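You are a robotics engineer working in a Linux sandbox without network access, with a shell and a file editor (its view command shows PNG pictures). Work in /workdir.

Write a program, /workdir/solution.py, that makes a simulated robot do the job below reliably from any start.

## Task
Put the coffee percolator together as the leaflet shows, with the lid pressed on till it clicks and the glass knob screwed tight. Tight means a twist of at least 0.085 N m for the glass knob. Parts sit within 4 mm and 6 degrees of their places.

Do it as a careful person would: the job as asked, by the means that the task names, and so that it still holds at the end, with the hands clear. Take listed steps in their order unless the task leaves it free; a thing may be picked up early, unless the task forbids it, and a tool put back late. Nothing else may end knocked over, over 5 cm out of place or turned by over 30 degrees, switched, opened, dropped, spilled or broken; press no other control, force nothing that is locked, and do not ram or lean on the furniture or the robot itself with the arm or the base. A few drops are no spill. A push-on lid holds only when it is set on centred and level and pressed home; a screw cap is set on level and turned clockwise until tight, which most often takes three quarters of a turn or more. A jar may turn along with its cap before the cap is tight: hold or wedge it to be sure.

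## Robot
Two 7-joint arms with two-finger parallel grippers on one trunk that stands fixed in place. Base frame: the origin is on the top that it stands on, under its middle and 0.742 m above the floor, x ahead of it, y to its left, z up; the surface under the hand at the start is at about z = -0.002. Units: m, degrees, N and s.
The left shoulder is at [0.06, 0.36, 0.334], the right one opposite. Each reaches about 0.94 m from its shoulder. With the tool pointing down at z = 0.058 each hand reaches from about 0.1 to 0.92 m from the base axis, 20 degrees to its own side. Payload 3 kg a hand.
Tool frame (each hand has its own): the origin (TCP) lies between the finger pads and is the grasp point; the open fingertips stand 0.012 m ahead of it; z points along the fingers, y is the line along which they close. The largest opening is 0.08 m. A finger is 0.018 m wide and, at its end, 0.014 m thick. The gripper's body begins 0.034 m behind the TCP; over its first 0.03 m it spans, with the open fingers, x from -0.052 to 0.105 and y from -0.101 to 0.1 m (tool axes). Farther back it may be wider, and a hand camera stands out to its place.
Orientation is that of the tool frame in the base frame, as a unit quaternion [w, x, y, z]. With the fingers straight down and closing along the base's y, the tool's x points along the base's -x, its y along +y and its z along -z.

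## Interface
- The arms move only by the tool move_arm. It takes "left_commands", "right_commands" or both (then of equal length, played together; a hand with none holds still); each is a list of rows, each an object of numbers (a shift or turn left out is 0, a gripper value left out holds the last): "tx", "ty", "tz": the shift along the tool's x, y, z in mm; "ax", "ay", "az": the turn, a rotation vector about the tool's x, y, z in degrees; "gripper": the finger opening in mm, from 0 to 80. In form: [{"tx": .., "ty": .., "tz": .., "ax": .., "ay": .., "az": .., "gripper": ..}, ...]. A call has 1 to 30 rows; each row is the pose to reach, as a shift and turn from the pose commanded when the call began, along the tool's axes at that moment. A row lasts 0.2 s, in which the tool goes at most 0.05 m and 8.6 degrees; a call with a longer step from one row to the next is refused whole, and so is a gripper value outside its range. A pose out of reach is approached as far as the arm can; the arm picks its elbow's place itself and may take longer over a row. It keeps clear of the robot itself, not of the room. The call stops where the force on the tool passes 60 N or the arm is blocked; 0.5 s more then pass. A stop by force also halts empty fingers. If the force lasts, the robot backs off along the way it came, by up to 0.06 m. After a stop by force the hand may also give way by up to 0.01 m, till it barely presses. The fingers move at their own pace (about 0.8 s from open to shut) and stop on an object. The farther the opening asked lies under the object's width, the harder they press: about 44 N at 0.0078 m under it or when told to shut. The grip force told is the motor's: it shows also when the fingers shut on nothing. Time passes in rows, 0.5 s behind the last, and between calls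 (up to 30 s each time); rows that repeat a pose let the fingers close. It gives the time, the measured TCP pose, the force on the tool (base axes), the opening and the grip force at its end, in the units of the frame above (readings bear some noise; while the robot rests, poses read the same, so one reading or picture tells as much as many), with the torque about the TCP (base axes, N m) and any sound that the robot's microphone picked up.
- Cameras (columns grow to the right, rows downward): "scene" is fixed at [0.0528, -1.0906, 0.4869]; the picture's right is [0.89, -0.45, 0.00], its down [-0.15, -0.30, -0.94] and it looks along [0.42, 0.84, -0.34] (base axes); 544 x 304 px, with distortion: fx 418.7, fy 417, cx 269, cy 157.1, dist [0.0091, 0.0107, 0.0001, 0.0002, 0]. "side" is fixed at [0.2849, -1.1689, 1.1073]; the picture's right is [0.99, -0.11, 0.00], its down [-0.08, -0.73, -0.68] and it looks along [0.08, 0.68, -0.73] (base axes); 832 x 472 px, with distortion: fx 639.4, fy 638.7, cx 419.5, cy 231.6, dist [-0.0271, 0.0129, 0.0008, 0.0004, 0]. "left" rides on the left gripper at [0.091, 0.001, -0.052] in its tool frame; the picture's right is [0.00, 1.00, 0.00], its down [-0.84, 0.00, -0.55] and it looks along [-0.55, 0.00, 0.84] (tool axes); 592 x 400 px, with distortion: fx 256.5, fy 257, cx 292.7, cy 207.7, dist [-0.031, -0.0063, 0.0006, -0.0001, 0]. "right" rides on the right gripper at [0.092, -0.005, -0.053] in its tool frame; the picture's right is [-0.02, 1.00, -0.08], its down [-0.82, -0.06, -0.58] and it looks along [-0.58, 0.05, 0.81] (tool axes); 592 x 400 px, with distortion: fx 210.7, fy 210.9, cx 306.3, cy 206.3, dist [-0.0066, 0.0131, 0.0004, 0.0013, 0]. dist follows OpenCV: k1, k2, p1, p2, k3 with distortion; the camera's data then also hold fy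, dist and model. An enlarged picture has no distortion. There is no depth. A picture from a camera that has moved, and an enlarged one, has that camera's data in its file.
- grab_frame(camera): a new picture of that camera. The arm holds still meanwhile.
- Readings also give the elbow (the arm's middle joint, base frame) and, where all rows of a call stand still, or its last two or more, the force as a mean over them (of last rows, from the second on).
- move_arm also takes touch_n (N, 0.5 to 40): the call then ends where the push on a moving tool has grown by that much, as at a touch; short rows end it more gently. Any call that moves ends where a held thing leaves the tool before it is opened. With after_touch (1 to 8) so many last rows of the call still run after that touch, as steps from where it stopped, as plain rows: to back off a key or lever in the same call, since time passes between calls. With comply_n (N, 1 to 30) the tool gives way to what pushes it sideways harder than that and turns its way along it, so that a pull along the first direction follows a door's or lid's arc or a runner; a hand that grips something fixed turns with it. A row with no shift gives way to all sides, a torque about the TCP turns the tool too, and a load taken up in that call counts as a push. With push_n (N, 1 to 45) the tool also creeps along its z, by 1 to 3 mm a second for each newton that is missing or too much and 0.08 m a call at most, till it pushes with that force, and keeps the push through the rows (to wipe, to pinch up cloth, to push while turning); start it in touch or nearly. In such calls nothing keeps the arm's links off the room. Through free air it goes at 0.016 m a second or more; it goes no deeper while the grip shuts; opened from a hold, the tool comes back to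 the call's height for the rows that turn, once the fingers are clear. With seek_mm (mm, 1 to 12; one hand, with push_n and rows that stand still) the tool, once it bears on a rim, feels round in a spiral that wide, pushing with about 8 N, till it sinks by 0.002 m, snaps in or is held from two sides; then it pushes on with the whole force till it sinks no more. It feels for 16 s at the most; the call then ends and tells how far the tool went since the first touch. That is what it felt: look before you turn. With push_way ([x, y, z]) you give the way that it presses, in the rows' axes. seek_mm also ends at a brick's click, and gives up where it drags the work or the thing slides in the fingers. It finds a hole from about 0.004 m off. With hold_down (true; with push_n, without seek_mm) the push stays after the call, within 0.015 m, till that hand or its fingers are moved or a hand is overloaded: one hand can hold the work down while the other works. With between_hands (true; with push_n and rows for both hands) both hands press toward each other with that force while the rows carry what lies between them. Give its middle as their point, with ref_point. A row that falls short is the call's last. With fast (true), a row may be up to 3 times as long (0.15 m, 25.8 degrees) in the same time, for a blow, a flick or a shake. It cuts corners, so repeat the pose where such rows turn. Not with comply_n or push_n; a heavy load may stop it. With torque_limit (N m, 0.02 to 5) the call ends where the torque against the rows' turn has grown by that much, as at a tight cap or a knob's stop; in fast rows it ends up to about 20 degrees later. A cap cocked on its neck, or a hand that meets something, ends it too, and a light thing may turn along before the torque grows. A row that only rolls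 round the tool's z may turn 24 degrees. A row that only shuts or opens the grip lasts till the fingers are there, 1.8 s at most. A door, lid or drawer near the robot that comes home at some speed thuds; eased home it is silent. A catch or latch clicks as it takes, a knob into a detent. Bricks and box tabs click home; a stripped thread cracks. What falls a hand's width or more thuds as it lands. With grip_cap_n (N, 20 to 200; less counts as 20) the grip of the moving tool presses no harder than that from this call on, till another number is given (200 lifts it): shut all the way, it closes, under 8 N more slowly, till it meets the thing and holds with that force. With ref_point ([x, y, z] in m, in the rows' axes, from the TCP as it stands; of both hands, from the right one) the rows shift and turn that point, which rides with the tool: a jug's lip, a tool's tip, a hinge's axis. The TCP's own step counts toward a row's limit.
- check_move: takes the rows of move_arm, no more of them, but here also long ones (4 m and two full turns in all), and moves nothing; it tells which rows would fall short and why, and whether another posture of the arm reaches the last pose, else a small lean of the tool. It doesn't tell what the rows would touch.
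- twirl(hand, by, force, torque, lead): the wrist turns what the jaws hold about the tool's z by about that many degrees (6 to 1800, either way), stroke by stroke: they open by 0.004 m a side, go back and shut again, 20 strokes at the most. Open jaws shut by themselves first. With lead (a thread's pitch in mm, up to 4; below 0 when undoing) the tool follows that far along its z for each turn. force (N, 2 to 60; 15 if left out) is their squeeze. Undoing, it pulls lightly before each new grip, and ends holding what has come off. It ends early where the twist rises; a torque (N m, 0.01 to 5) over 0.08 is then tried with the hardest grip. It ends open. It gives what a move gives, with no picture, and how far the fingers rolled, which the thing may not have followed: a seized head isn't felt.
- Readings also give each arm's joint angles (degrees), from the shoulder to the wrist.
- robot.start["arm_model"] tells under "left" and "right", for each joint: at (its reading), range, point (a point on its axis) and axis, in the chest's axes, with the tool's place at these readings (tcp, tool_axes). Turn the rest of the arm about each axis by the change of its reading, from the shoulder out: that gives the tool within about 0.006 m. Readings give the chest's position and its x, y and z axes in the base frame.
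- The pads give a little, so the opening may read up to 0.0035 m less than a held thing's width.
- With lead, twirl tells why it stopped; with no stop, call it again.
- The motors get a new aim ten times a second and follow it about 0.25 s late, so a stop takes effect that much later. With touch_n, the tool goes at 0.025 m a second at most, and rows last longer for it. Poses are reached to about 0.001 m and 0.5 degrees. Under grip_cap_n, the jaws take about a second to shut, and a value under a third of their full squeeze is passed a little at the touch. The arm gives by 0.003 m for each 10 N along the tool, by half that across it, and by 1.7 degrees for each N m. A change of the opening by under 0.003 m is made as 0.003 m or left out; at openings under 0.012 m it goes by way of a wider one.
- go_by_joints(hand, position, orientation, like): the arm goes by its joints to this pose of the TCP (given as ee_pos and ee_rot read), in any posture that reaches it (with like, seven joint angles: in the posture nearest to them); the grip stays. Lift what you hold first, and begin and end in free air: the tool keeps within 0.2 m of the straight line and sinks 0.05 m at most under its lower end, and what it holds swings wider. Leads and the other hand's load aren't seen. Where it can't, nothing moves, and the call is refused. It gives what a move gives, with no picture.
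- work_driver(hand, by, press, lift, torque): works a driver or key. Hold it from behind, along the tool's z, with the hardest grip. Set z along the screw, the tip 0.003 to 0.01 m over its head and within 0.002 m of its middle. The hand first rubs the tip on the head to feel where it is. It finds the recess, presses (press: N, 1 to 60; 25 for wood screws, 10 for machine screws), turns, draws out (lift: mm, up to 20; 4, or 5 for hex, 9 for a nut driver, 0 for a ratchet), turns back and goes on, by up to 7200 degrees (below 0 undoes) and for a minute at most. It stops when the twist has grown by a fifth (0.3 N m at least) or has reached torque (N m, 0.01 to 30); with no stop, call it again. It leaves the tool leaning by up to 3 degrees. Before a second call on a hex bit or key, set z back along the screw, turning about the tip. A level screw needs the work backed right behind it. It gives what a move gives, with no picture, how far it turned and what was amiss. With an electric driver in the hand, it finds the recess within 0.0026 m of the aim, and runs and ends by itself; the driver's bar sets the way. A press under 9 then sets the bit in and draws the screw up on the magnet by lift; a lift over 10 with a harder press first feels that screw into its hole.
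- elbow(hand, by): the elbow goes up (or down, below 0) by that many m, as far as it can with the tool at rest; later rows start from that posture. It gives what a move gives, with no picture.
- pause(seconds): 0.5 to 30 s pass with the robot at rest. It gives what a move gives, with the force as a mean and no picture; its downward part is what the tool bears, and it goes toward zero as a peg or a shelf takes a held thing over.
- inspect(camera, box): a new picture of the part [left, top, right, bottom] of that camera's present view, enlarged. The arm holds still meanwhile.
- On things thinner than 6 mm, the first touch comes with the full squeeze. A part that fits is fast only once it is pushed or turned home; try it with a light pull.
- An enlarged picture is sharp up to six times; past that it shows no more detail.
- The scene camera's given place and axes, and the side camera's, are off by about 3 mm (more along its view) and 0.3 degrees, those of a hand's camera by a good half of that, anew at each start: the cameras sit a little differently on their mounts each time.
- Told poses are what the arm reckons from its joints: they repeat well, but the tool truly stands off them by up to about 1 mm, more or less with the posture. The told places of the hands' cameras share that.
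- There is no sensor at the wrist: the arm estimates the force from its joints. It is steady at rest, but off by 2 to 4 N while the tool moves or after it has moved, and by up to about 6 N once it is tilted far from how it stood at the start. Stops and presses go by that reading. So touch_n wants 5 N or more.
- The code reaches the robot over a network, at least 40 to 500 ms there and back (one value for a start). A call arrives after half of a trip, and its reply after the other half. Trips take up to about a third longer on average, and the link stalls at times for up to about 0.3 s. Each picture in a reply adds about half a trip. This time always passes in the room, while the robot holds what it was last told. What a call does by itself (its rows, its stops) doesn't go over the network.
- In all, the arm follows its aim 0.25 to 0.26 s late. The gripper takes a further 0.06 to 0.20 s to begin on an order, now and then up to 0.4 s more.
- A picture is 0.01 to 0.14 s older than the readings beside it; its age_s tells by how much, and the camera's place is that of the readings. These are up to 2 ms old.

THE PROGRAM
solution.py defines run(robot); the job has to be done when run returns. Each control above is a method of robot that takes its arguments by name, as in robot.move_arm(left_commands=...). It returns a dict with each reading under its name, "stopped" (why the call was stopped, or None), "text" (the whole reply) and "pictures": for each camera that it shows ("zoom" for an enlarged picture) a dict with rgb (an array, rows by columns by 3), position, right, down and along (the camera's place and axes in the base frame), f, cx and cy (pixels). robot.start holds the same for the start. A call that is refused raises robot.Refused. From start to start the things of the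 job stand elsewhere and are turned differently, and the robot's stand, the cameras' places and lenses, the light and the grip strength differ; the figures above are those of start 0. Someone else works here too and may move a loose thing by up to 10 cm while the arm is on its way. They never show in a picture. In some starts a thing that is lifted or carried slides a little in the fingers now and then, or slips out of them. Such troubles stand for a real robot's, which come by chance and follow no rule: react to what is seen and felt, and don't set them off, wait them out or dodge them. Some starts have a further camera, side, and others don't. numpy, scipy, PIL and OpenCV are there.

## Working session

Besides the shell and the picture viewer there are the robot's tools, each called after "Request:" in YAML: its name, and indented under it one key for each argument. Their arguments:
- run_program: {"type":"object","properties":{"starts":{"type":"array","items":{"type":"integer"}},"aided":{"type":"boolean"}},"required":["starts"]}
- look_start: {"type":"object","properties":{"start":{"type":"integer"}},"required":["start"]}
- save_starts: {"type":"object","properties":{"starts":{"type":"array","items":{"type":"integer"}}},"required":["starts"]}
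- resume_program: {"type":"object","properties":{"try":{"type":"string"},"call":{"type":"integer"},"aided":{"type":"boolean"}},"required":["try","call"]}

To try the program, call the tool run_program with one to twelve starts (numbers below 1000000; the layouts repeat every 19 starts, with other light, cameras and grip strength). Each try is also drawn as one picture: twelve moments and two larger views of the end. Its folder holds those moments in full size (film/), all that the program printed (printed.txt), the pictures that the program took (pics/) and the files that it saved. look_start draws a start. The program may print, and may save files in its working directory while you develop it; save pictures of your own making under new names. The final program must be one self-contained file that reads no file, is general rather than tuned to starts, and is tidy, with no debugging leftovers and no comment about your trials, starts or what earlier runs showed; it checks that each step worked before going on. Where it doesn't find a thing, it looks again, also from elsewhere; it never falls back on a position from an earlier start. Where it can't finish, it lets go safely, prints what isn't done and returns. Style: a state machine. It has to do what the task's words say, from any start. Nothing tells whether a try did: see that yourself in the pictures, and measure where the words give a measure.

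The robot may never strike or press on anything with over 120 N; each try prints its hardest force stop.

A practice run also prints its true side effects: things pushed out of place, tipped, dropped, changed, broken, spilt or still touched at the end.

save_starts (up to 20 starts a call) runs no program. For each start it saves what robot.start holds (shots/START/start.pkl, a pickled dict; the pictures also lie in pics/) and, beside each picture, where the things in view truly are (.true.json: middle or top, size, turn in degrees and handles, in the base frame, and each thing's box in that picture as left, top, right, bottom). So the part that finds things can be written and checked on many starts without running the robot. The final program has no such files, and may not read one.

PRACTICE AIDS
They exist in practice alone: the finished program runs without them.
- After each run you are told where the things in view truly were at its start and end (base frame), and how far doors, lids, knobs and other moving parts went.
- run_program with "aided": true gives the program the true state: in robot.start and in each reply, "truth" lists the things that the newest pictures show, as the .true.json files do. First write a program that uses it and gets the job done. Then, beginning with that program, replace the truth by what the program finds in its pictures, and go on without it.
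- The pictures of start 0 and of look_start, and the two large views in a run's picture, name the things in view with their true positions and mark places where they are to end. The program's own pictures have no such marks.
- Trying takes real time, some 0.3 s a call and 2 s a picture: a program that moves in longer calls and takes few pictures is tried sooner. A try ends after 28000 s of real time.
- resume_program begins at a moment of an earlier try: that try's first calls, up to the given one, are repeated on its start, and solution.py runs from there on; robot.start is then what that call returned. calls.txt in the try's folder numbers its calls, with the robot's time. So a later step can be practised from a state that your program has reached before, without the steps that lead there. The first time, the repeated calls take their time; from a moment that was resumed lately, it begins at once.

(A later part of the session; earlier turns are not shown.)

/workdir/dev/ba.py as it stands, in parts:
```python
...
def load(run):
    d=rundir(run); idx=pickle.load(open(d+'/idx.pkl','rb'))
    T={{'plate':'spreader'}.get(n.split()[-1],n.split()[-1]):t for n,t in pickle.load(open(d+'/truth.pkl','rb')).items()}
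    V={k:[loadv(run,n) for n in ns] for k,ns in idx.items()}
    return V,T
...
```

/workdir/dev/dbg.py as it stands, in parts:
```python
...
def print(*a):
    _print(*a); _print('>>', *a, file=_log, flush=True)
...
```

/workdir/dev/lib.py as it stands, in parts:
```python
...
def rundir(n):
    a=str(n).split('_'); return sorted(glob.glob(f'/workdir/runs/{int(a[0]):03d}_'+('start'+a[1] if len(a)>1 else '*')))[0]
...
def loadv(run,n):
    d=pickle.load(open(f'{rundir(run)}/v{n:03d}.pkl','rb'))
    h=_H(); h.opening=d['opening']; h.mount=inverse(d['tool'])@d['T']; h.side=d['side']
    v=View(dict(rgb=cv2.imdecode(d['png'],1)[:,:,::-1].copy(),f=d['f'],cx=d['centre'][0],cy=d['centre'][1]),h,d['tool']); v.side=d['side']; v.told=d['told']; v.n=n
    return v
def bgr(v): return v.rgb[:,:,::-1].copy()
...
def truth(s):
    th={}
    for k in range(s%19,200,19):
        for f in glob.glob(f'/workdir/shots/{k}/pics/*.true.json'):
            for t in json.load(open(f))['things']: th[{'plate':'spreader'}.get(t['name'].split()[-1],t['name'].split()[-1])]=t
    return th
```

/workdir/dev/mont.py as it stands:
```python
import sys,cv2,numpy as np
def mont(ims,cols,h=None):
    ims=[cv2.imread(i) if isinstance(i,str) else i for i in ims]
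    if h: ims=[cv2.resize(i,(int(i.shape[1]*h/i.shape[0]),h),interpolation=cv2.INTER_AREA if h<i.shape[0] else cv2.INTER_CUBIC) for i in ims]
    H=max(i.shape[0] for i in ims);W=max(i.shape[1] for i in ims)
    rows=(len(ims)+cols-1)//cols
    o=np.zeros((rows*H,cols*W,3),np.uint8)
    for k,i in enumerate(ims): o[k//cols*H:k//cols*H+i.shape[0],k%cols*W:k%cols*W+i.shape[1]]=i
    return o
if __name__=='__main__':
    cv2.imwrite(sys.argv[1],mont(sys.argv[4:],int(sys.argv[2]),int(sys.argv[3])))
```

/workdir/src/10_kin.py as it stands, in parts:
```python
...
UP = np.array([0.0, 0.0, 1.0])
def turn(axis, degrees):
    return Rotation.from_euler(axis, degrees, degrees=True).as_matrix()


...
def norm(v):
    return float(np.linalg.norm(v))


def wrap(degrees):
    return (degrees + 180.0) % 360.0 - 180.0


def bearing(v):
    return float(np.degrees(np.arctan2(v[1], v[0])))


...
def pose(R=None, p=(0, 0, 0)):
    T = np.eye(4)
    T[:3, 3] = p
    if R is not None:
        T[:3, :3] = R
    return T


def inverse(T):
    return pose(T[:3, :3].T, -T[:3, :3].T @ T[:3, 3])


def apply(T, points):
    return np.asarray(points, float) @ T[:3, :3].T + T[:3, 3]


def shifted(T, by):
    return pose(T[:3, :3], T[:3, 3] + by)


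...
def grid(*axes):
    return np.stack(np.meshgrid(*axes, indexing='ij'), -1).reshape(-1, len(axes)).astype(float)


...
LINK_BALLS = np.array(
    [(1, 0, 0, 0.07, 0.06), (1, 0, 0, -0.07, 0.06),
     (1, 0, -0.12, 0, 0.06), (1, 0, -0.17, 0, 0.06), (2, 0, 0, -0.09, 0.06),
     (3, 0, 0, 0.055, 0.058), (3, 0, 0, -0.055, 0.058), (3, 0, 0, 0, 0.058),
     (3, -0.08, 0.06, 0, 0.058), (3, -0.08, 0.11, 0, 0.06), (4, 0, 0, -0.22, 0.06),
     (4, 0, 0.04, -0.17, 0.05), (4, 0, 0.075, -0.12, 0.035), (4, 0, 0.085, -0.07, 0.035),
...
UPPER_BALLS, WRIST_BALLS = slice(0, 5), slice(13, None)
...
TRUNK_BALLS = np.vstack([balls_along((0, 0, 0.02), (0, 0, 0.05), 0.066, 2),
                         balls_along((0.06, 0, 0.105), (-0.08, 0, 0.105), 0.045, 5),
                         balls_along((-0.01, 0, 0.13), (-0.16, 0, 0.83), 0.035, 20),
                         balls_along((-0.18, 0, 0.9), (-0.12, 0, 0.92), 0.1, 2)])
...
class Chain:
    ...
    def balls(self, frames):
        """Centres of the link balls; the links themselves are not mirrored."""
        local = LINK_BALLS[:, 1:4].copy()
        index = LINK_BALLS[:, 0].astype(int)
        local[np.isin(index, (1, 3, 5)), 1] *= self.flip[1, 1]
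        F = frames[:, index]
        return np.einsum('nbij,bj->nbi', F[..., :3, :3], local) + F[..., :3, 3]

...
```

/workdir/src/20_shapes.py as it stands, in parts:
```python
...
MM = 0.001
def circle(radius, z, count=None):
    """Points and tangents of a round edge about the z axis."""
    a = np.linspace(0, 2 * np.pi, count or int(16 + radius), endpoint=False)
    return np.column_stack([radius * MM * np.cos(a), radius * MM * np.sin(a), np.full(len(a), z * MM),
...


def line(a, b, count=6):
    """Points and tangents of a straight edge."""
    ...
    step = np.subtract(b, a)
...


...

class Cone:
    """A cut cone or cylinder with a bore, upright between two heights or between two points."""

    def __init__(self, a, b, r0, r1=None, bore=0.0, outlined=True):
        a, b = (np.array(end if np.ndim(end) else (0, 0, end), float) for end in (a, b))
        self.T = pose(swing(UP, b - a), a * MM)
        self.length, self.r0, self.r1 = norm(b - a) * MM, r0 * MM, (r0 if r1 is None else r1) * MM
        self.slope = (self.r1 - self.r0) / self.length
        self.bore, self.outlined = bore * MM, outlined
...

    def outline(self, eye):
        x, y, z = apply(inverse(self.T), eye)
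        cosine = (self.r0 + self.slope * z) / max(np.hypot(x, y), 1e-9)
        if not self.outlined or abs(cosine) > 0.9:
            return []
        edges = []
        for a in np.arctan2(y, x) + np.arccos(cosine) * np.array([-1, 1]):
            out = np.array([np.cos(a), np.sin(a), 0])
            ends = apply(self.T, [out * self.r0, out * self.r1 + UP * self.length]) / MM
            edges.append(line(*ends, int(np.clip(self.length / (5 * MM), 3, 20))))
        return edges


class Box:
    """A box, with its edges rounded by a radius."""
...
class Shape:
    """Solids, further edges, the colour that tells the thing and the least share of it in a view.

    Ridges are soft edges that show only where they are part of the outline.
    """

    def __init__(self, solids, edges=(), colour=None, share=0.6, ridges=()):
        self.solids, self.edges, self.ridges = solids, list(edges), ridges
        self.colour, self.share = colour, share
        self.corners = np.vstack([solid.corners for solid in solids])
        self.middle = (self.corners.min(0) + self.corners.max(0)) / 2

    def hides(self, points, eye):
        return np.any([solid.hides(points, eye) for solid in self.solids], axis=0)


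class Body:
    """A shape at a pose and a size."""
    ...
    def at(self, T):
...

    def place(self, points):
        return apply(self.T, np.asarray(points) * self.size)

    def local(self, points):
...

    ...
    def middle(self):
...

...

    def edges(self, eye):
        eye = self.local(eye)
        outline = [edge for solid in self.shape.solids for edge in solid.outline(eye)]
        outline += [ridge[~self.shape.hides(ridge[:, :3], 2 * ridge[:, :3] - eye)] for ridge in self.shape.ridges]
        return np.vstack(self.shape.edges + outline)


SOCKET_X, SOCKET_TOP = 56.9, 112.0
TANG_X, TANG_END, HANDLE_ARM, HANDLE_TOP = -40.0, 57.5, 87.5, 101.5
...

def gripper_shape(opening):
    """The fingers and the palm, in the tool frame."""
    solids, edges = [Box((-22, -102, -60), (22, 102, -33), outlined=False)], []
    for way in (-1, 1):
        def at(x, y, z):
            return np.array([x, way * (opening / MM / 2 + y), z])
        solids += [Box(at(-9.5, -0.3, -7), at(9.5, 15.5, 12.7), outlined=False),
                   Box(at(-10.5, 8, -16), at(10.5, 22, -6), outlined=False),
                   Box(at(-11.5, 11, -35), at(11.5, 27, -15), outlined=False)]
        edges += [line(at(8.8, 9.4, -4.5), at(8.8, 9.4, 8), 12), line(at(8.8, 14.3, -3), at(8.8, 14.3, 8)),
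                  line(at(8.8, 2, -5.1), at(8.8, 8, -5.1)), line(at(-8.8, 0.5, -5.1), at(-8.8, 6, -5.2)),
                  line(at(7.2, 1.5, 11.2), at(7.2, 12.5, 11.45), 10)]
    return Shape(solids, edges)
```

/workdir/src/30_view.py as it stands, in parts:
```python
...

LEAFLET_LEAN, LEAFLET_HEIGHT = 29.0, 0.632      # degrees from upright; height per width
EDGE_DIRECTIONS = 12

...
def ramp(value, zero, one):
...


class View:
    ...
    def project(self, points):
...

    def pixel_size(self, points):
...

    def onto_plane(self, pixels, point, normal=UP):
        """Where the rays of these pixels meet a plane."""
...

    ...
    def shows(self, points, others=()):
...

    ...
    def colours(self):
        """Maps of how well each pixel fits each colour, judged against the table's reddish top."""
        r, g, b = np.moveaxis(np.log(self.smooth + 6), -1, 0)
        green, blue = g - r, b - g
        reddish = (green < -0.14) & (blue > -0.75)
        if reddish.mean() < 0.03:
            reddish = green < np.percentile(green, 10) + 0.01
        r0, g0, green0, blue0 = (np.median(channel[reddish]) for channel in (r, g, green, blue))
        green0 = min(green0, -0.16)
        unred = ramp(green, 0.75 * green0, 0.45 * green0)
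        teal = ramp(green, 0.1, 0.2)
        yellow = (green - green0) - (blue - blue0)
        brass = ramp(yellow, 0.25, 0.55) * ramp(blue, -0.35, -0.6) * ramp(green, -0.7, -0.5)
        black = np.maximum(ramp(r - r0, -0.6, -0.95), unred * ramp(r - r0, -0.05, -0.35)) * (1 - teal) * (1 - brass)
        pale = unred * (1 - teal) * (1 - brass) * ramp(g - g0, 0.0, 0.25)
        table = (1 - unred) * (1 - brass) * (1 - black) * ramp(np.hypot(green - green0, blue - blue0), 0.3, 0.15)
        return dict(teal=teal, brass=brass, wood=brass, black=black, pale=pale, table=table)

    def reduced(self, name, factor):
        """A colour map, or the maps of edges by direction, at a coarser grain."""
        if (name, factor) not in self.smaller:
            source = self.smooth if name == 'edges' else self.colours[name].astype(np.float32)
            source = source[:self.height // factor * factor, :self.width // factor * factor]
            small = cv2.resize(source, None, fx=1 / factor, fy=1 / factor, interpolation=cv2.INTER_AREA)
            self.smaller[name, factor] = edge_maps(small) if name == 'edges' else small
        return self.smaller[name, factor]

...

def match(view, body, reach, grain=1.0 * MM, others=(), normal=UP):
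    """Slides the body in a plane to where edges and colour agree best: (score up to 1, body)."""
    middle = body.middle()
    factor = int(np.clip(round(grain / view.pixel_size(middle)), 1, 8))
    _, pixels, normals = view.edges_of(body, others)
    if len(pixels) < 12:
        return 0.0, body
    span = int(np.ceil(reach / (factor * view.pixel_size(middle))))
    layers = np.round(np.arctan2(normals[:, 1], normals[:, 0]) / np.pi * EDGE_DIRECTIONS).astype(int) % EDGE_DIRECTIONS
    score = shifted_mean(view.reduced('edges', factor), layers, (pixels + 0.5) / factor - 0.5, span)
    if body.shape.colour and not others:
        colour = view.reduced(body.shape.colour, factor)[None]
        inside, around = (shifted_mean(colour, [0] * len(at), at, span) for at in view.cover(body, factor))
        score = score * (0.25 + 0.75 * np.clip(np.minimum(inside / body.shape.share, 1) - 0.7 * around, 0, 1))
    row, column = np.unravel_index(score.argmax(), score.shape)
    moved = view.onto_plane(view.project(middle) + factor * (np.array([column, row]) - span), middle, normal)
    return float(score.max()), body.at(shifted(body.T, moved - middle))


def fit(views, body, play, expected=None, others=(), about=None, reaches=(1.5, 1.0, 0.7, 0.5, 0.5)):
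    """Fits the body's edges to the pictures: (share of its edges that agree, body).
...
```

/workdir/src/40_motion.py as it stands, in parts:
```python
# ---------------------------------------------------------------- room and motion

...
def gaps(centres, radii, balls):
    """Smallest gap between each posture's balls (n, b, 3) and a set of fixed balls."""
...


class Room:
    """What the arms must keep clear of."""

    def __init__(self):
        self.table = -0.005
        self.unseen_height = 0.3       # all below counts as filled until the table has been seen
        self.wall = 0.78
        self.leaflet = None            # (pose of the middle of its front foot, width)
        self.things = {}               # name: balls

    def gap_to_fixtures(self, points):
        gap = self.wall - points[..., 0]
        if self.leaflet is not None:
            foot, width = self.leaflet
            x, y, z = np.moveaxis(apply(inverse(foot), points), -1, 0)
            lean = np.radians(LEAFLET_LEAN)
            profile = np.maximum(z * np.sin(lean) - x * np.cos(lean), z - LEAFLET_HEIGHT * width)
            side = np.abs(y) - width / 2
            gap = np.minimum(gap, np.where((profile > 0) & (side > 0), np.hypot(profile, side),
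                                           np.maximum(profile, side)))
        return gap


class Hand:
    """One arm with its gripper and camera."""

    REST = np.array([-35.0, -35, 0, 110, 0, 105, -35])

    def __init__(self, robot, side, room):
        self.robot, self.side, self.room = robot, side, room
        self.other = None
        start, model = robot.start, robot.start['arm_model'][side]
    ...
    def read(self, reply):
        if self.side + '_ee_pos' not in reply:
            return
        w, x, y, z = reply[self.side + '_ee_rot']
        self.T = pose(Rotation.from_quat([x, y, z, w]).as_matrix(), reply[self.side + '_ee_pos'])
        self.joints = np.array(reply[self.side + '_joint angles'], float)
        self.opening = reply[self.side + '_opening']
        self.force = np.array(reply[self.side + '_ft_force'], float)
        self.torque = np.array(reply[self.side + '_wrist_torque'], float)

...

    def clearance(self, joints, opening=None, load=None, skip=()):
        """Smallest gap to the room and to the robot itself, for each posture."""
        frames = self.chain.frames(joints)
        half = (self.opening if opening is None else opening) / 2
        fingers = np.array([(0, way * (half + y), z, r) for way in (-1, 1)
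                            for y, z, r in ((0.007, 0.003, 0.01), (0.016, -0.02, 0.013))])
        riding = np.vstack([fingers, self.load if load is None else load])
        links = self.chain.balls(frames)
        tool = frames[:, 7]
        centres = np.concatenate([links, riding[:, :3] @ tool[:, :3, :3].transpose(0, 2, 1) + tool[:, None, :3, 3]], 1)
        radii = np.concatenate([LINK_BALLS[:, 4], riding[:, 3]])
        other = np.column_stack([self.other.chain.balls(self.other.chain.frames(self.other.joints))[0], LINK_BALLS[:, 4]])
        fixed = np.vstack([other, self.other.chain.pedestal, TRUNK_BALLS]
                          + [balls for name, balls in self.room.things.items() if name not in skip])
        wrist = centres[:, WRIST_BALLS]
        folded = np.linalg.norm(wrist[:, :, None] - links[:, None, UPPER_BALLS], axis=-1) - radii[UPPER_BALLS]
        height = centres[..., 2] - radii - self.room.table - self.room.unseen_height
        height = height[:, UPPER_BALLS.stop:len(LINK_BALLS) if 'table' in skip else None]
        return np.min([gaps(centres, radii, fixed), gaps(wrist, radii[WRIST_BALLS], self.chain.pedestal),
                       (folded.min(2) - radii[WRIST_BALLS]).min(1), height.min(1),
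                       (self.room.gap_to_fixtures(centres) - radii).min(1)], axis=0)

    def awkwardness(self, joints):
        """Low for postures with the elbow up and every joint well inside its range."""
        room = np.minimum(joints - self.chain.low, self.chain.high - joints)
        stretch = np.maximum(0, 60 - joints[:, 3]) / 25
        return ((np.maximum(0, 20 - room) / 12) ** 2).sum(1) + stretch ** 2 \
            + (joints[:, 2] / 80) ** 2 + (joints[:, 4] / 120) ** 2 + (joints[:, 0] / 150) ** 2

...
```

View /workdir/pics/a.png

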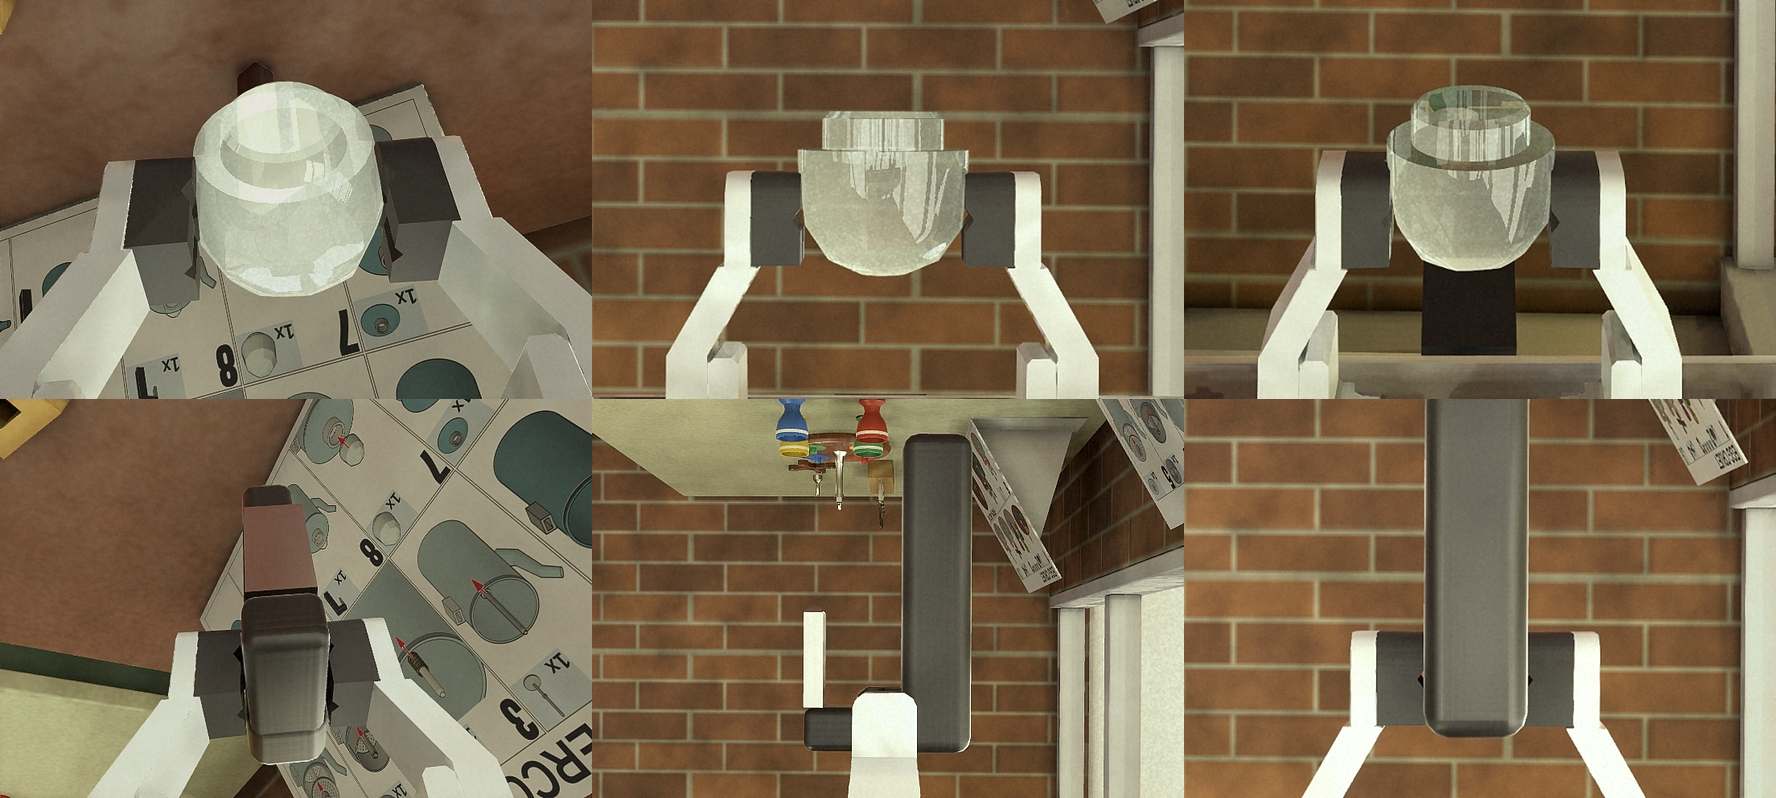

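```bash
cd /workdir && python3 - <<'E'
s=open('src/20_shapes.py').read()
a=s.index("SOCKET_X, SOCKET_TOP ="); b=s.index("def gripper_shape")
s=s[:a]+'''SOCKET_X, SOCKET_TOP = 57.1, 114.5
TANG_X, TANG_END, HANDLE_ARM, HANDLE_TOP = -39.0, 57.0, 87.0, 101.0

SHAPES = {
    'pot': Shape([Cone(0, 140, 50, bore=47), Cone(0, 4, 50, outlined=False),
                  Box((50, -11.9, 87.3), (63.9, 11.9, SOCKET_TOP)),
                  Cone((-49, 0, 59.8), (-69, 0, 78.8), 10.7, 10), Cone((-68.5, 0, 80), (-75.2, 0, 111), 9.7, 7.4),
                  Cone((-76, 0, 114.9), (-94, 0, 132), 7.2, 5.9)],
                 [circle(46.9, 140), circle(50.1, 140), circle(50.3, 136), circle(50, 0, 24)]
                 + [line((x, -8, SOCKET_TOP), (x, 8, SOCKET_TOP)) for x in (53.4, 60.9)]
                 + [line((54, y, SOCKET_TOP), (60, y, SOCKET_TOP), 3) for y in (-8.7, 8.7)], 'teal'),
    'stem': Shape([Cone(0, 3, 28, outlined=False), Cone(3, 12, 28, 4.5), Cone(12, 143, 4),
                   Cone(143, 146, 4, 2.6, outlined=False), Cone(62, 63.6, 7.5, outlined=False)],
                  [circle(28.1, 3.2), circle(7.5, 63.7, 16), circle(2.6, 146, 16)], 'pale', 0.45),
    'spring': Shape([Cone(0, 18, 6.7, bore=4.8)],
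                    [circle(6.8, 16.5), circle(4.8, 17, 12), circle(6.8, 1)], 'brass', 0.35),
    'basket': Shape([Cone(2, 44, 42, bore=39.4), Cone(0, 3, 40, outlined=False),
                     Cone(3, 51.2, 7, bore=4.6, outlined=False)],
                    [circle(42, 44), circle(39.4, 44), circle(42, 2, 30), circle(4.6, 51.2, 16)], 'pale', 0.45),
    'spreader': Shape([Cone(0, 2.6, 42, bore=7.8, outlined=False), Cone(2.6, 15, 12, bore=7.8, outlined=False)],
                      [circle(42.1, 2.6), circle(7.8, 15.1), circle(12, 15.1, 12)], 'pale'),
    'lid': Shape([Cone(0, 7, 46.2, bore=42, outlined=False), Cone(7, 9, 52, bore=42, outlined=False),
                  Cone(9, 19, 52, 18, bore=13.5, outlined=False), Cone(19, 32, 18, bore=13.5, outlined=False)],
                 [circle(52.15, 9), circle(18, 33), circle(13.5, 32), circle(18, 19, 20), circle(44.5, 0, 30)],
                 'teal'),
    'knob': Shape([Cone(0, 8, 13), Cone(8, 22, 18.1, 17), Cone(22, 30, 17, 12.5), Cone(30, 34, 12.5, 3)],
                  [circle(18.1, 8), circle(12.5, 0.3, 16)], 'pale',
                  ridges=[circle(17, 22), circle(12.5, 30), circle(3, 34, 8)]),
    'handle': Shape([Box((-10.6, -9.8, 0), (10.6, 9.8, HANDLE_TOP), 3.5),
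                     Box((TANG_X - 3, -8.8, HANDLE_ARM), (-7, 8.8, HANDLE_TOP), 3.5),
                     Box((TANG_X - 3, -8, TANG_END), (TANG_X + 3, 8, HANDLE_ARM))], [], 'black', 0.5),
    'block': Shape([Box((-35, -30, 0), (35, 30, 34))], [], 'wood'),
}


'''+s[b:]
s=s.replace('''    def outline(self, eye):
        x, y, z = apply(inverse(self.T), eye)
''','''    def distance(self, points):
        x, y, z = apply(inverse(self.T), points).T
        radius = np.hypot(x, y)
        wall = (radius - self.r0 - self.slope * z) / np.hypot(1, self.slope)
        beyond = np.array([np.maximum(radius - max(self.r0, self.r1), self.bore - radius),
                           np.maximum(-z, z - self.length)])
        return np.maximum(wall, outside(beyond.T))

    def outline(self, eye):
        x, y, z = apply(inverse(self.T), eye)
''')
s=s.replace('''    def outline(self, eye):
        if not self.outlined:
''','''    def distance(self, points):
        return outside(np.maximum(self.low - points, points - self.high))

    def outline(self, eye):
        if not self.outlined:
''')
s=s.replace('''class Cone:''','''def outside(beyond):
    """The distance from a solid, given how far a point lies beyond each of its square faces."""
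    return np.linalg.norm(np.maximum(beyond, 0), axis=1) + np.minimum(beyond.max(1), 0)


class Cone:''')
s=s.replace('''    def edges(self, eye):
''','''    def distance(self, points):
        points = self.local(points)
        return self.size * np.min([solid.distance(points) for solid in self.shape.solids], axis=0)

    def edges(self, eye):
''')
open('src/20_shapes.py','w').write(s)
E
cd dev; cat > col.py <<'E'
from lib import *
ims=[]
for a in sys.argv[1:]:
    run,n=a.split(':'); v=loadv(run,int(n)); c=v.colours
    m=c['teal'][...,None]*[255,160,0]+c['brass'][...,None]*[0,200,255]+c['black'][...,None]*[0,0,255]+c['pale'][...,None]*[255,255,255]+c['table'][...,None]*[0,70,0]
    ims+=[bgr(v),np.clip(m,0,255).astype(np.uint8)]
cv2.imwrite('../pics/a.png',mont(ims,4,300))
E
python3 col.py 11_5:35 11_5:37 10:36 11_15:34 11_17:34 11_17:32 11_9:30 11_12:33
python3 - <<'E'
from lib import *
for s in range(19):
    t=truth(s)
    if 'block' in t:
        b=t['block']; d={n:norm(np.subtract(x['centre'][:2],b['centre'][:2])) for n,x in t.items() if n not in('block','leaflet')}; n=min(d,key=d.get)
        print(s,b['size'],n,round(d[n],3),end=' | ')
E
```

```text
0 [0.065, 0.056, 0.032] knob 0.184 | 3 [0.07, 0.06, 0.034] knob 0.126 | 5 [0.068, 0.059, 0.033] basket 0.26 | 6 [0.068, 0.058, 0.033] handle 0.125 | 7 [0.068, 0.058, 0.033] handle 0.166 | 8 [0.067, 0.058, 0.033] knob 0.128 | 9 [0.065, 0.056, 0.031] lid 0.199 | 11 [0.068, 0.059, 0.033] knob 0.159 | 16 [0.067, 0.058, 0.033] lid 0.181 | 17 [0.067, 0.057, 0.032] lid 0.178 | 
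```

View /workdir/pics/a.png

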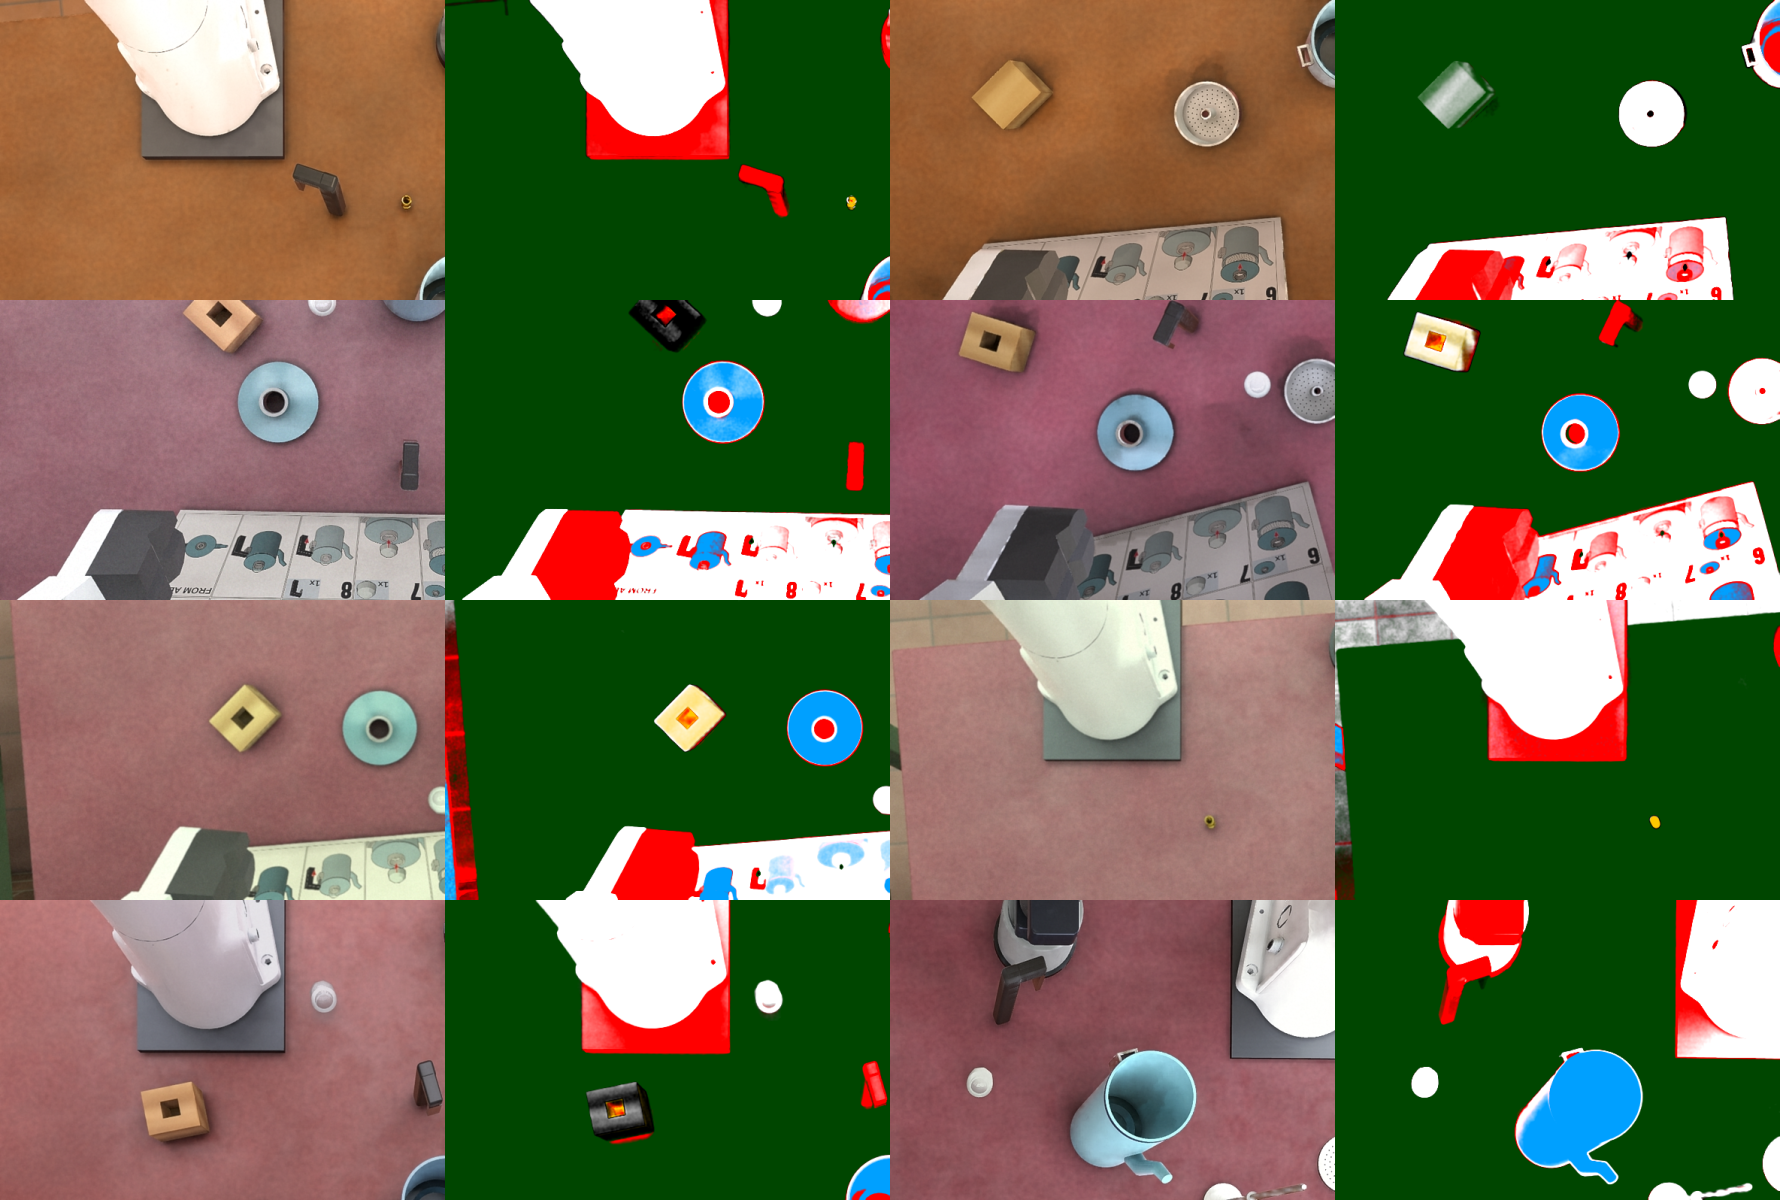

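```bash
cd /workdir && python3 - <<'E'
s=open('src/20_shapes.py').read()
s=s.replace("'teal'","'any'")
s=s.replace("Shape([Cone(0, 8, 13), Cone(8, 22, 18.1, 17),","Shape([Cone(8, 22, 18.1, 17), Cone(0, 8, 13),")
s=s.replace('''        self.middle = (self.corners.min(0) + self.corners.max(0)) / 2
''','''        self.middle = solids[0].corners.mean(0)
        self.radius = np.ptp(solids[0].corners[:, 1]) / 2
''')
s=s.replace('''    Ridges are soft edges that show only where they are part of the outline.
''','''    The first solid is the one that shows best. Ridges are soft edges that show only in the outline.
''')
s=s.replace('''    def place(self, points):
''','''    def moved(self, by):
        return self.at(shifted(self.T, by))

    def turned(self, degrees):
        return self.at(pose(turn('z', degrees), self.middle()) @ shifted(self.T, -self.middle()))

    def place(self, points):
''')
s=s.replace('''[], 'wood'),
}
''','''[], 'wood'),
    'leaflet': Shape([Box((0, -240, 0), (180, 240, 330))]),
}
LEAFLET_LEAN = 29.0
MOUNTS = Body(Shape([Cone(0, 150, 62)] + [Cone((55, y, 0), (55, y, 400), 72) for y in (-360, 360)]
                    + [Box((-100, y - 95, -10), (160, y + 95, 12)) for y in (-360, 360)]), pose())
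''')
open('src/20_shapes.py','w').write(s)

s=open('src/30_view.py').read()
s=s.replace("LEAFLET_LEAN, LEAFLET_HEIGHT = 29.0, 0.632      # degrees from upright; height per width\n","")
a=s.index("        table = (1 - unred)"); b=s.index("    def reduced(")
s=s[:a]+'''        wood = ramp(green - green0, 0.06, 0.16) * ramp(blue, -0.2, -0.32)
        table = (1 - unred) * (1 - wood) * (1 - black) * ramp(np.hypot(green - green0, blue - blue0), 0.3, 0.15)
        return dict(any=unred, brass=brass, wood=wood, black=black, pale=pale, table=table)

    def patches(self, colour, radius):
        """The middles of patches of a colour that are about so many pixels in radius, plainest first."""
        factor = int(np.clip(radius / 3, 1, 8))
        small, sigma = self.reduced(colour, factor), 0.6 * radius / factor
        plain = cv2.GaussianBlur(small, (0, 0), sigma) - 0.9 * cv2.GaussianBlur(small, (0, 0), 2 * sigma)
        peaks = (plain > 0.13) & (plain == cv2.dilate(plain, np.ones((2 * int(1.5 * sigma) + 3,) * 2)))
        return (np.argwhere(peaks)[np.argsort(-plain[peaks]), ::-1] + 0.5) * factor - 0.5

'''+s[b:]
s=s.replace("def match(view, body, reach, grain=1.0 * MM, others=(), normal=UP):","def match(view, body, reach, grain=1.0 * MM, others=(), normal=UP, by_colour=True):")
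s=s.replace("if body.shape.colour and not others:","if by_colour and body.shape.colour:")
s=s.replace("return float(score.max()), body.at(shifted(body.T, moved - middle))","return float(score.max()), body.moved(moved - middle)")
open('src/30_view.py','w').write(s)

s=open('src/40_motion.py').read()
a=s.index("class Room:"); b=s.index("class Hand:")
s=s[:a]+s[b:]
s=s.replace("# ---------------------------------------------------------------- room and motion","# ---------------------------------------------------------------- motion")
a=s.index("    def clearance("); b=s.index("    def awkwardness(")
s=s[:a]+'''    def clearance(self, joints, opening=None, load=None, touching=()):
        """Smallest gap to the room and to the robot itself, for each posture.

        The fingers and their load may touch the things named, and then the table too.
        """
        frames = self.chain.frames(joints)
        half = (self.opening if opening is None else opening) / 2
        fingers = np.array([(0, way * (half + y), z, r) for way in (-1, 1)
                            for y, z, r in ((0.007, 0.003, 0.01), (0.016, -0.02, 0.013))])
        riding = np.vstack([fingers, self.load if load is None else load])
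        links, tool = self.chain.balls(frames), frames[:, 7]
        centres = np.concatenate([links, riding[:, :3] @ tool[:, :3, :3].transpose(0, 2, 1) + tool[:, None, :3, 3]], 1)
        radii = np.concatenate([LINK_BALLS[:, 4], riding[:, 3]])
        wrist = centres[:, WRIST_BALLS]
        folded = np.linalg.norm(wrist[:, :, None] - links[:, None, UPPER_BALLS], axis=-1) - radii[UPPER_BALLS]
        moving, carried = slice(UPPER_BALLS.stop, len(LINK_BALLS)), slice(len(LINK_BALLS), None)
        return np.min([gaps(centres, radii, np.vstack([self.other.balls, self.other.chain.pedestal, TRUNK_BALLS])),
                       gaps(wrist, radii[WRIST_BALLS], self.chain.pedestal),
                       (folded.min(2) - radii[WRIST_BALLS]).min(1),
                       (self.room.distance(centres[:, moving]) - radii[moving]).min(1),
                       (self.room.distance(centres[:, carried], touching) - radii[carried]).min(1)], axis=0)

'''+s[b:]
s=s.replace('''        self.opening = reply[self.side + '_opening']
''','''        self.balls = np.column_stack([self.chain.balls(self.chain.frames(self.joints))[0], LINK_BALLS[:, 4]])
        self.opening = reply[self.side + '_opening']
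''')
open('src/40_motion.py','w').write(s)
E
cat > src/35_room.py <<'E'
# ---------------------------------------------------------------- the room and what is in it

ROUND = ('stem', 'spring', 'basket', 'spreader', 'lid', 'knob')
CELL = 0.005
CELLS = grid(np.arange(-0.05, 0.75, CELL), np.arange(-0.9, 0.9, CELL)).reshape(160, 360, 2)


def best(scored):
    return max(scored, key=lambda entry: entry[0], default=(0.0, None))


class Room:
    """The table and the things on it, as far as they have been seen."""

    WALL = 0.78

    def __init__(self):
        self.table, self.size = -0.005, 0.965      # first guesses, until the pot is measured
        self.unseen_height = 0.3                   # all below counts as filled until the table has been seen
        self.bare = np.ones(CELLS.shape[:2], np.float32)
        self.things = {}

    def others(self, *names):
        return [body for name, body in self.things.items() if name not in names]

    def distance(self, points, skip=()):
        """How far points are from the wall, the table and the things; skipping a thing skips the table."""
        flat = points.reshape(-1, 3)
        gap = self.WALL - flat[:, 0]
        if not skip:
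            gap = np.minimum(gap, flat[:, 2] - self.table - self.unseen_height)
        for body in self.others(*skip):
            corners = body.corners()
            near = ((flat > corners.min(0) - 0.13) & (flat < corners.max(0) + 0.13)).all(1)
            if near.any():
                gap[near] = np.minimum(gap[near], body.distance(flat[near]))
        return gap.reshape(points.shape[:-1])

    def bare_share(self, point, radius):
        """The share of bare table top around a point."""
        near = ((CELLS - point[:2]) ** 2).sum(-1) < radius ** 2
        return float(self.bare[near].sum() * CELL ** 2 / (np.pi * radius ** 2))

    def map_table(self, views):
        """Notes where the top is bare, and finds the leaflet as a long straight gap in it."""
        points = np.column_stack([CELLS.reshape(-1, 2), np.full(self.bare.size, self.table)])
        self.bare[:] = 0
        for view in views:
            pixels = view.project(points).astype(np.float32).reshape(CELLS.shape)
            seen = cv2.remap(view.colours['table'].astype(np.float32), pixels, None, cv2.INTER_LINEAR)
            self.bare = np.maximum(self.bare, seen)
        found = []
        for yaw in np.arange(-40, 41, 2):
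            x, y = (grid(*[np.arange(-54, 55) * CELL] * 2) @ turn('z', yaw)[:2, :2]).T.reshape(2, 109, 109)
            under = (x > 0) & (x < 0.04) & (np.abs(y) < 0.21)
            around = (np.abs(x) < 0.04) & (np.abs(y) < 0.25) & ~under
            score = cv2.filter2D(self.bare, -1, around / around.sum() - under / under.sum())
            found.append((score.max(), (CELLS.reshape(-1, 2)[score.argmax()], yaw)))
        score, (foot, yaw) = best(found)
        if score > 0.5:
            self.things['leaflet'] = Body(SHAPES['leaflet'], pose(turn('ZY', (yaw, LEAFLET_LEAN)), (*foot, self.table)))

    def resting(self, name, tilt=0.0, yaw=0.0, at=(0, 0)):
        """A thing as it rests on the table, tilted about its own y axis."""
        body = Body(SHAPES[name], pose(turn('ZY', (yaw, tilt)), (*at[:2], 0)), self.size)
        return body.moved(UP * (self.table - body.corners()[:, 2].min()))

    def stances(self, name):
        """The ways in which a thing may stand."""
        yaws = [0] if name in ROUND else np.arange(0, 180 if name == 'block' else 360, 15)
        return [self.resting(name, 0, yaw) for yaw in yaws]

    def search(self, name, views, stances):
        """The place where the views show a thing best: (score up to 1, body)."""
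        shape, others = SHAPES[name], self.others(name)
        reach = min(0.35 * np.ptp(shape.corners, axis=0).max(), 0.04)
        grain = np.clip(shape.radius / 6, 1 * MM, 2.5 * MM)
        guesses = []
        for view in views:
            level = stances[0].middle()
            pixels = view.patches(shape.colour, shape.radius / view.pixel_size(view.onto_plane(view.centre, level)))
            if len(pixels):
                pixels = pixels[view.shows(view.onto_plane(pixels, UP * self.table), others + [MOUNTS])]
            for pixel in [p for p in pixels[:10] if self.bare_share(view.onto_plane(p, level), 0.1) > 0.25][:5]:
                starts = [body.moved(view.onto_plane(pixel, body.middle()) - body.middle()) for body in stances]
                tried = sorted((match(view, body, reach, grain) for body in starts), key=lambda entry: -entry[0])
                guesses += [match(view, body, reach / 3, grain) for _, body in tried[:3]]
        guesses.sort(key=lambda entry: -entry[0])
        return best(self.confirm(name, views, body) for _, body in guesses[:8])

    def confirm(self, name, views, body):
        """Settles a guess against all the views that show its place."""
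        others = self.others(name)
        views = [view for view in views if view.shows(body.corners(), others + [MOUNTS]).mean() > 0.6]
        _, body = fit(views, body, (8, 8, 1, 0, 0, 10, 0), others=others, reaches=(4, 3, 2, 1.5, 1))
        scores = [match(view, body, 2 * MM, 1.5 * MM, others)[0] for view in views]
        return sum(scores) / (len(scores) + 0.15), body


E
cd dev; cat > det.py <<'E'
from lib import *
def survey_views(run):
    d=rundir(run)
    if run.startswith('6_'): return [loadv(run,n) for n in range(1,21) if n%5!=1]
    try: ns=pickle.load(open(d+'/idx.pkl','rb'))['survey']
    except FileNotFoundError: ns=[int(x) for x in re.search(r'survey views \[(.*)\]',open(d+'/log.txt').read()).group(1).split(',')]
    return [loadv(run,n) for n in ns]
if __name__=='__main__':
  for run in sys.argv[1:]:
    vs=survey_views(run); st=int(rundir(run).split('start')[1]); T=truth(st); t0=time.process_time()
    room=Room(); room.map_table(vs); out=[]
    L=room.things.get('leaflet'); l=T['leaflet']
    out.append('leaf %s %.0f'%(((np.array(l['centre'])-L.T[:3,3])@turn('z',l['yaw']+90)*1000)[:2].round(),wrap(bearing(L.T[:3,0])-l['yaw']-90)) if L else 'NO LEAFLET')
    for n in ('pot','lid','basket','spreader','stem','knob','block','handle','spring'):
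        sc,b=room.search(n,vs,room.stances(n))
        if b is None: out.append(n+' NONE'); continue
        if n=='pot':
            _,b=fit(vs,b,(5,5,5,0,0,5,4),reaches=(3,2,1.5,1,1)); room.size=b.size; room.table=b.T[2,3]; out.append('s %.3f z %.4f'%(b.size,room.table))
        room.things[n]=b
        c=b.place((b.shape.corners.min(0)+b.shape.corners.max(0))/2)
        e=norm(c[:2]-T[n]['centre'][:2])*1000 if n in T else -1
        out.append('%s %.2f %.0f'%(n[:4],sc,e)+('/%.0f'%wrap(bearing(b.T[:3,0])-T[n]['yaw']) if n in('pot','handle') and n in T else ''))
    print(run,'|'.join(out),'t %.0f'%(time.process_time()-t0))
E
python3 det.py 10 11_5 11_15 11_17 11_9 11_12 6_1 6_6
```

```text
10 leaf [92. 11.] 1|s 0.974 z -0.0038|pot 0.60 2/-0|lid 0.71 3|bask 0.62 1|spre 0.76 3|stem 0.65 2|knob 0.83 2|bloc 0.25 982|hand 0.72 2/1|spri 0.46 3 t 14
11_5 leaf [96. -3.] 1|s 0.958 z -0.0066|pot 0.64 4/-1|lid 0.56 4|bask 0.65 4|spre 0.74 4|stem 0.68 3|knob 0.84 5|bloc 0.78 2|hand 0.69 3/0|spri 0.50 1 t 16
11_15 leaf [95.  7.] -1|s 0.960 z -0.0053|pot 0.69 2/-0|lid 0.72 1|bask 0.70 2|spre 0.83 1|stem 0.65 2|knob 0.86 2|bloc 0.80 -1|hand 0.69 1/-0|spri 0.50 1 t 17
11_17 leaf [93.  5.] -1|s 0.962 z -0.0043|pot 0.53 35/174|lid 0.76 1|bask 0.69 2|spre 0.76 2|stem 0.67 3|knob 0.81 1|bloc 0.66 2|hand 0.66 3/-2|spri 0.54 1 t 16
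11_9 leaf [99.  3.] -1|s 0.955 z -0.0071|pot 0.55 3/-5|lid 0.70 2|bask 0.68 3|spre 0.70 2|stem 0.62 2|knob 0.66 -1|bloc 0.44 3|hand 0.63 2/0|spri 0.49 1 t 16
11_12 leaf [90.  6.] 1|s 0.954 z -0.0038|pot 0.69 2/-1|lid 0.77 1|bask 0.71 2|spre 0.81 2|stem 0.64 2|knob 0.83 1|bloc 0.66 -1|hand 0.62 3/0|spri 0.45 1 t 15
6_1 leaf [101.   6.] 1|s 0.968 z -0.0071|pot 0.52 3/0|lid 0.82 3|bask 0.60 3|spre 0.80 4|stem 0.75 3|knob 0.77 3|bloc 0.36 -1|hand 0.65 4/-0|spri 0.43 5 t 19
6_6 leaf [107.  17.] 1|s 0.960 z -0.0031|pot 0.55 7/24|lid 0.80 2|bask 0.68 1|spre 0.82 3|stem 0.70 2|knob 0.85 1|bloc 0.19 339|hand 0.61 1/-2|spri 0.48 2 t 14
```

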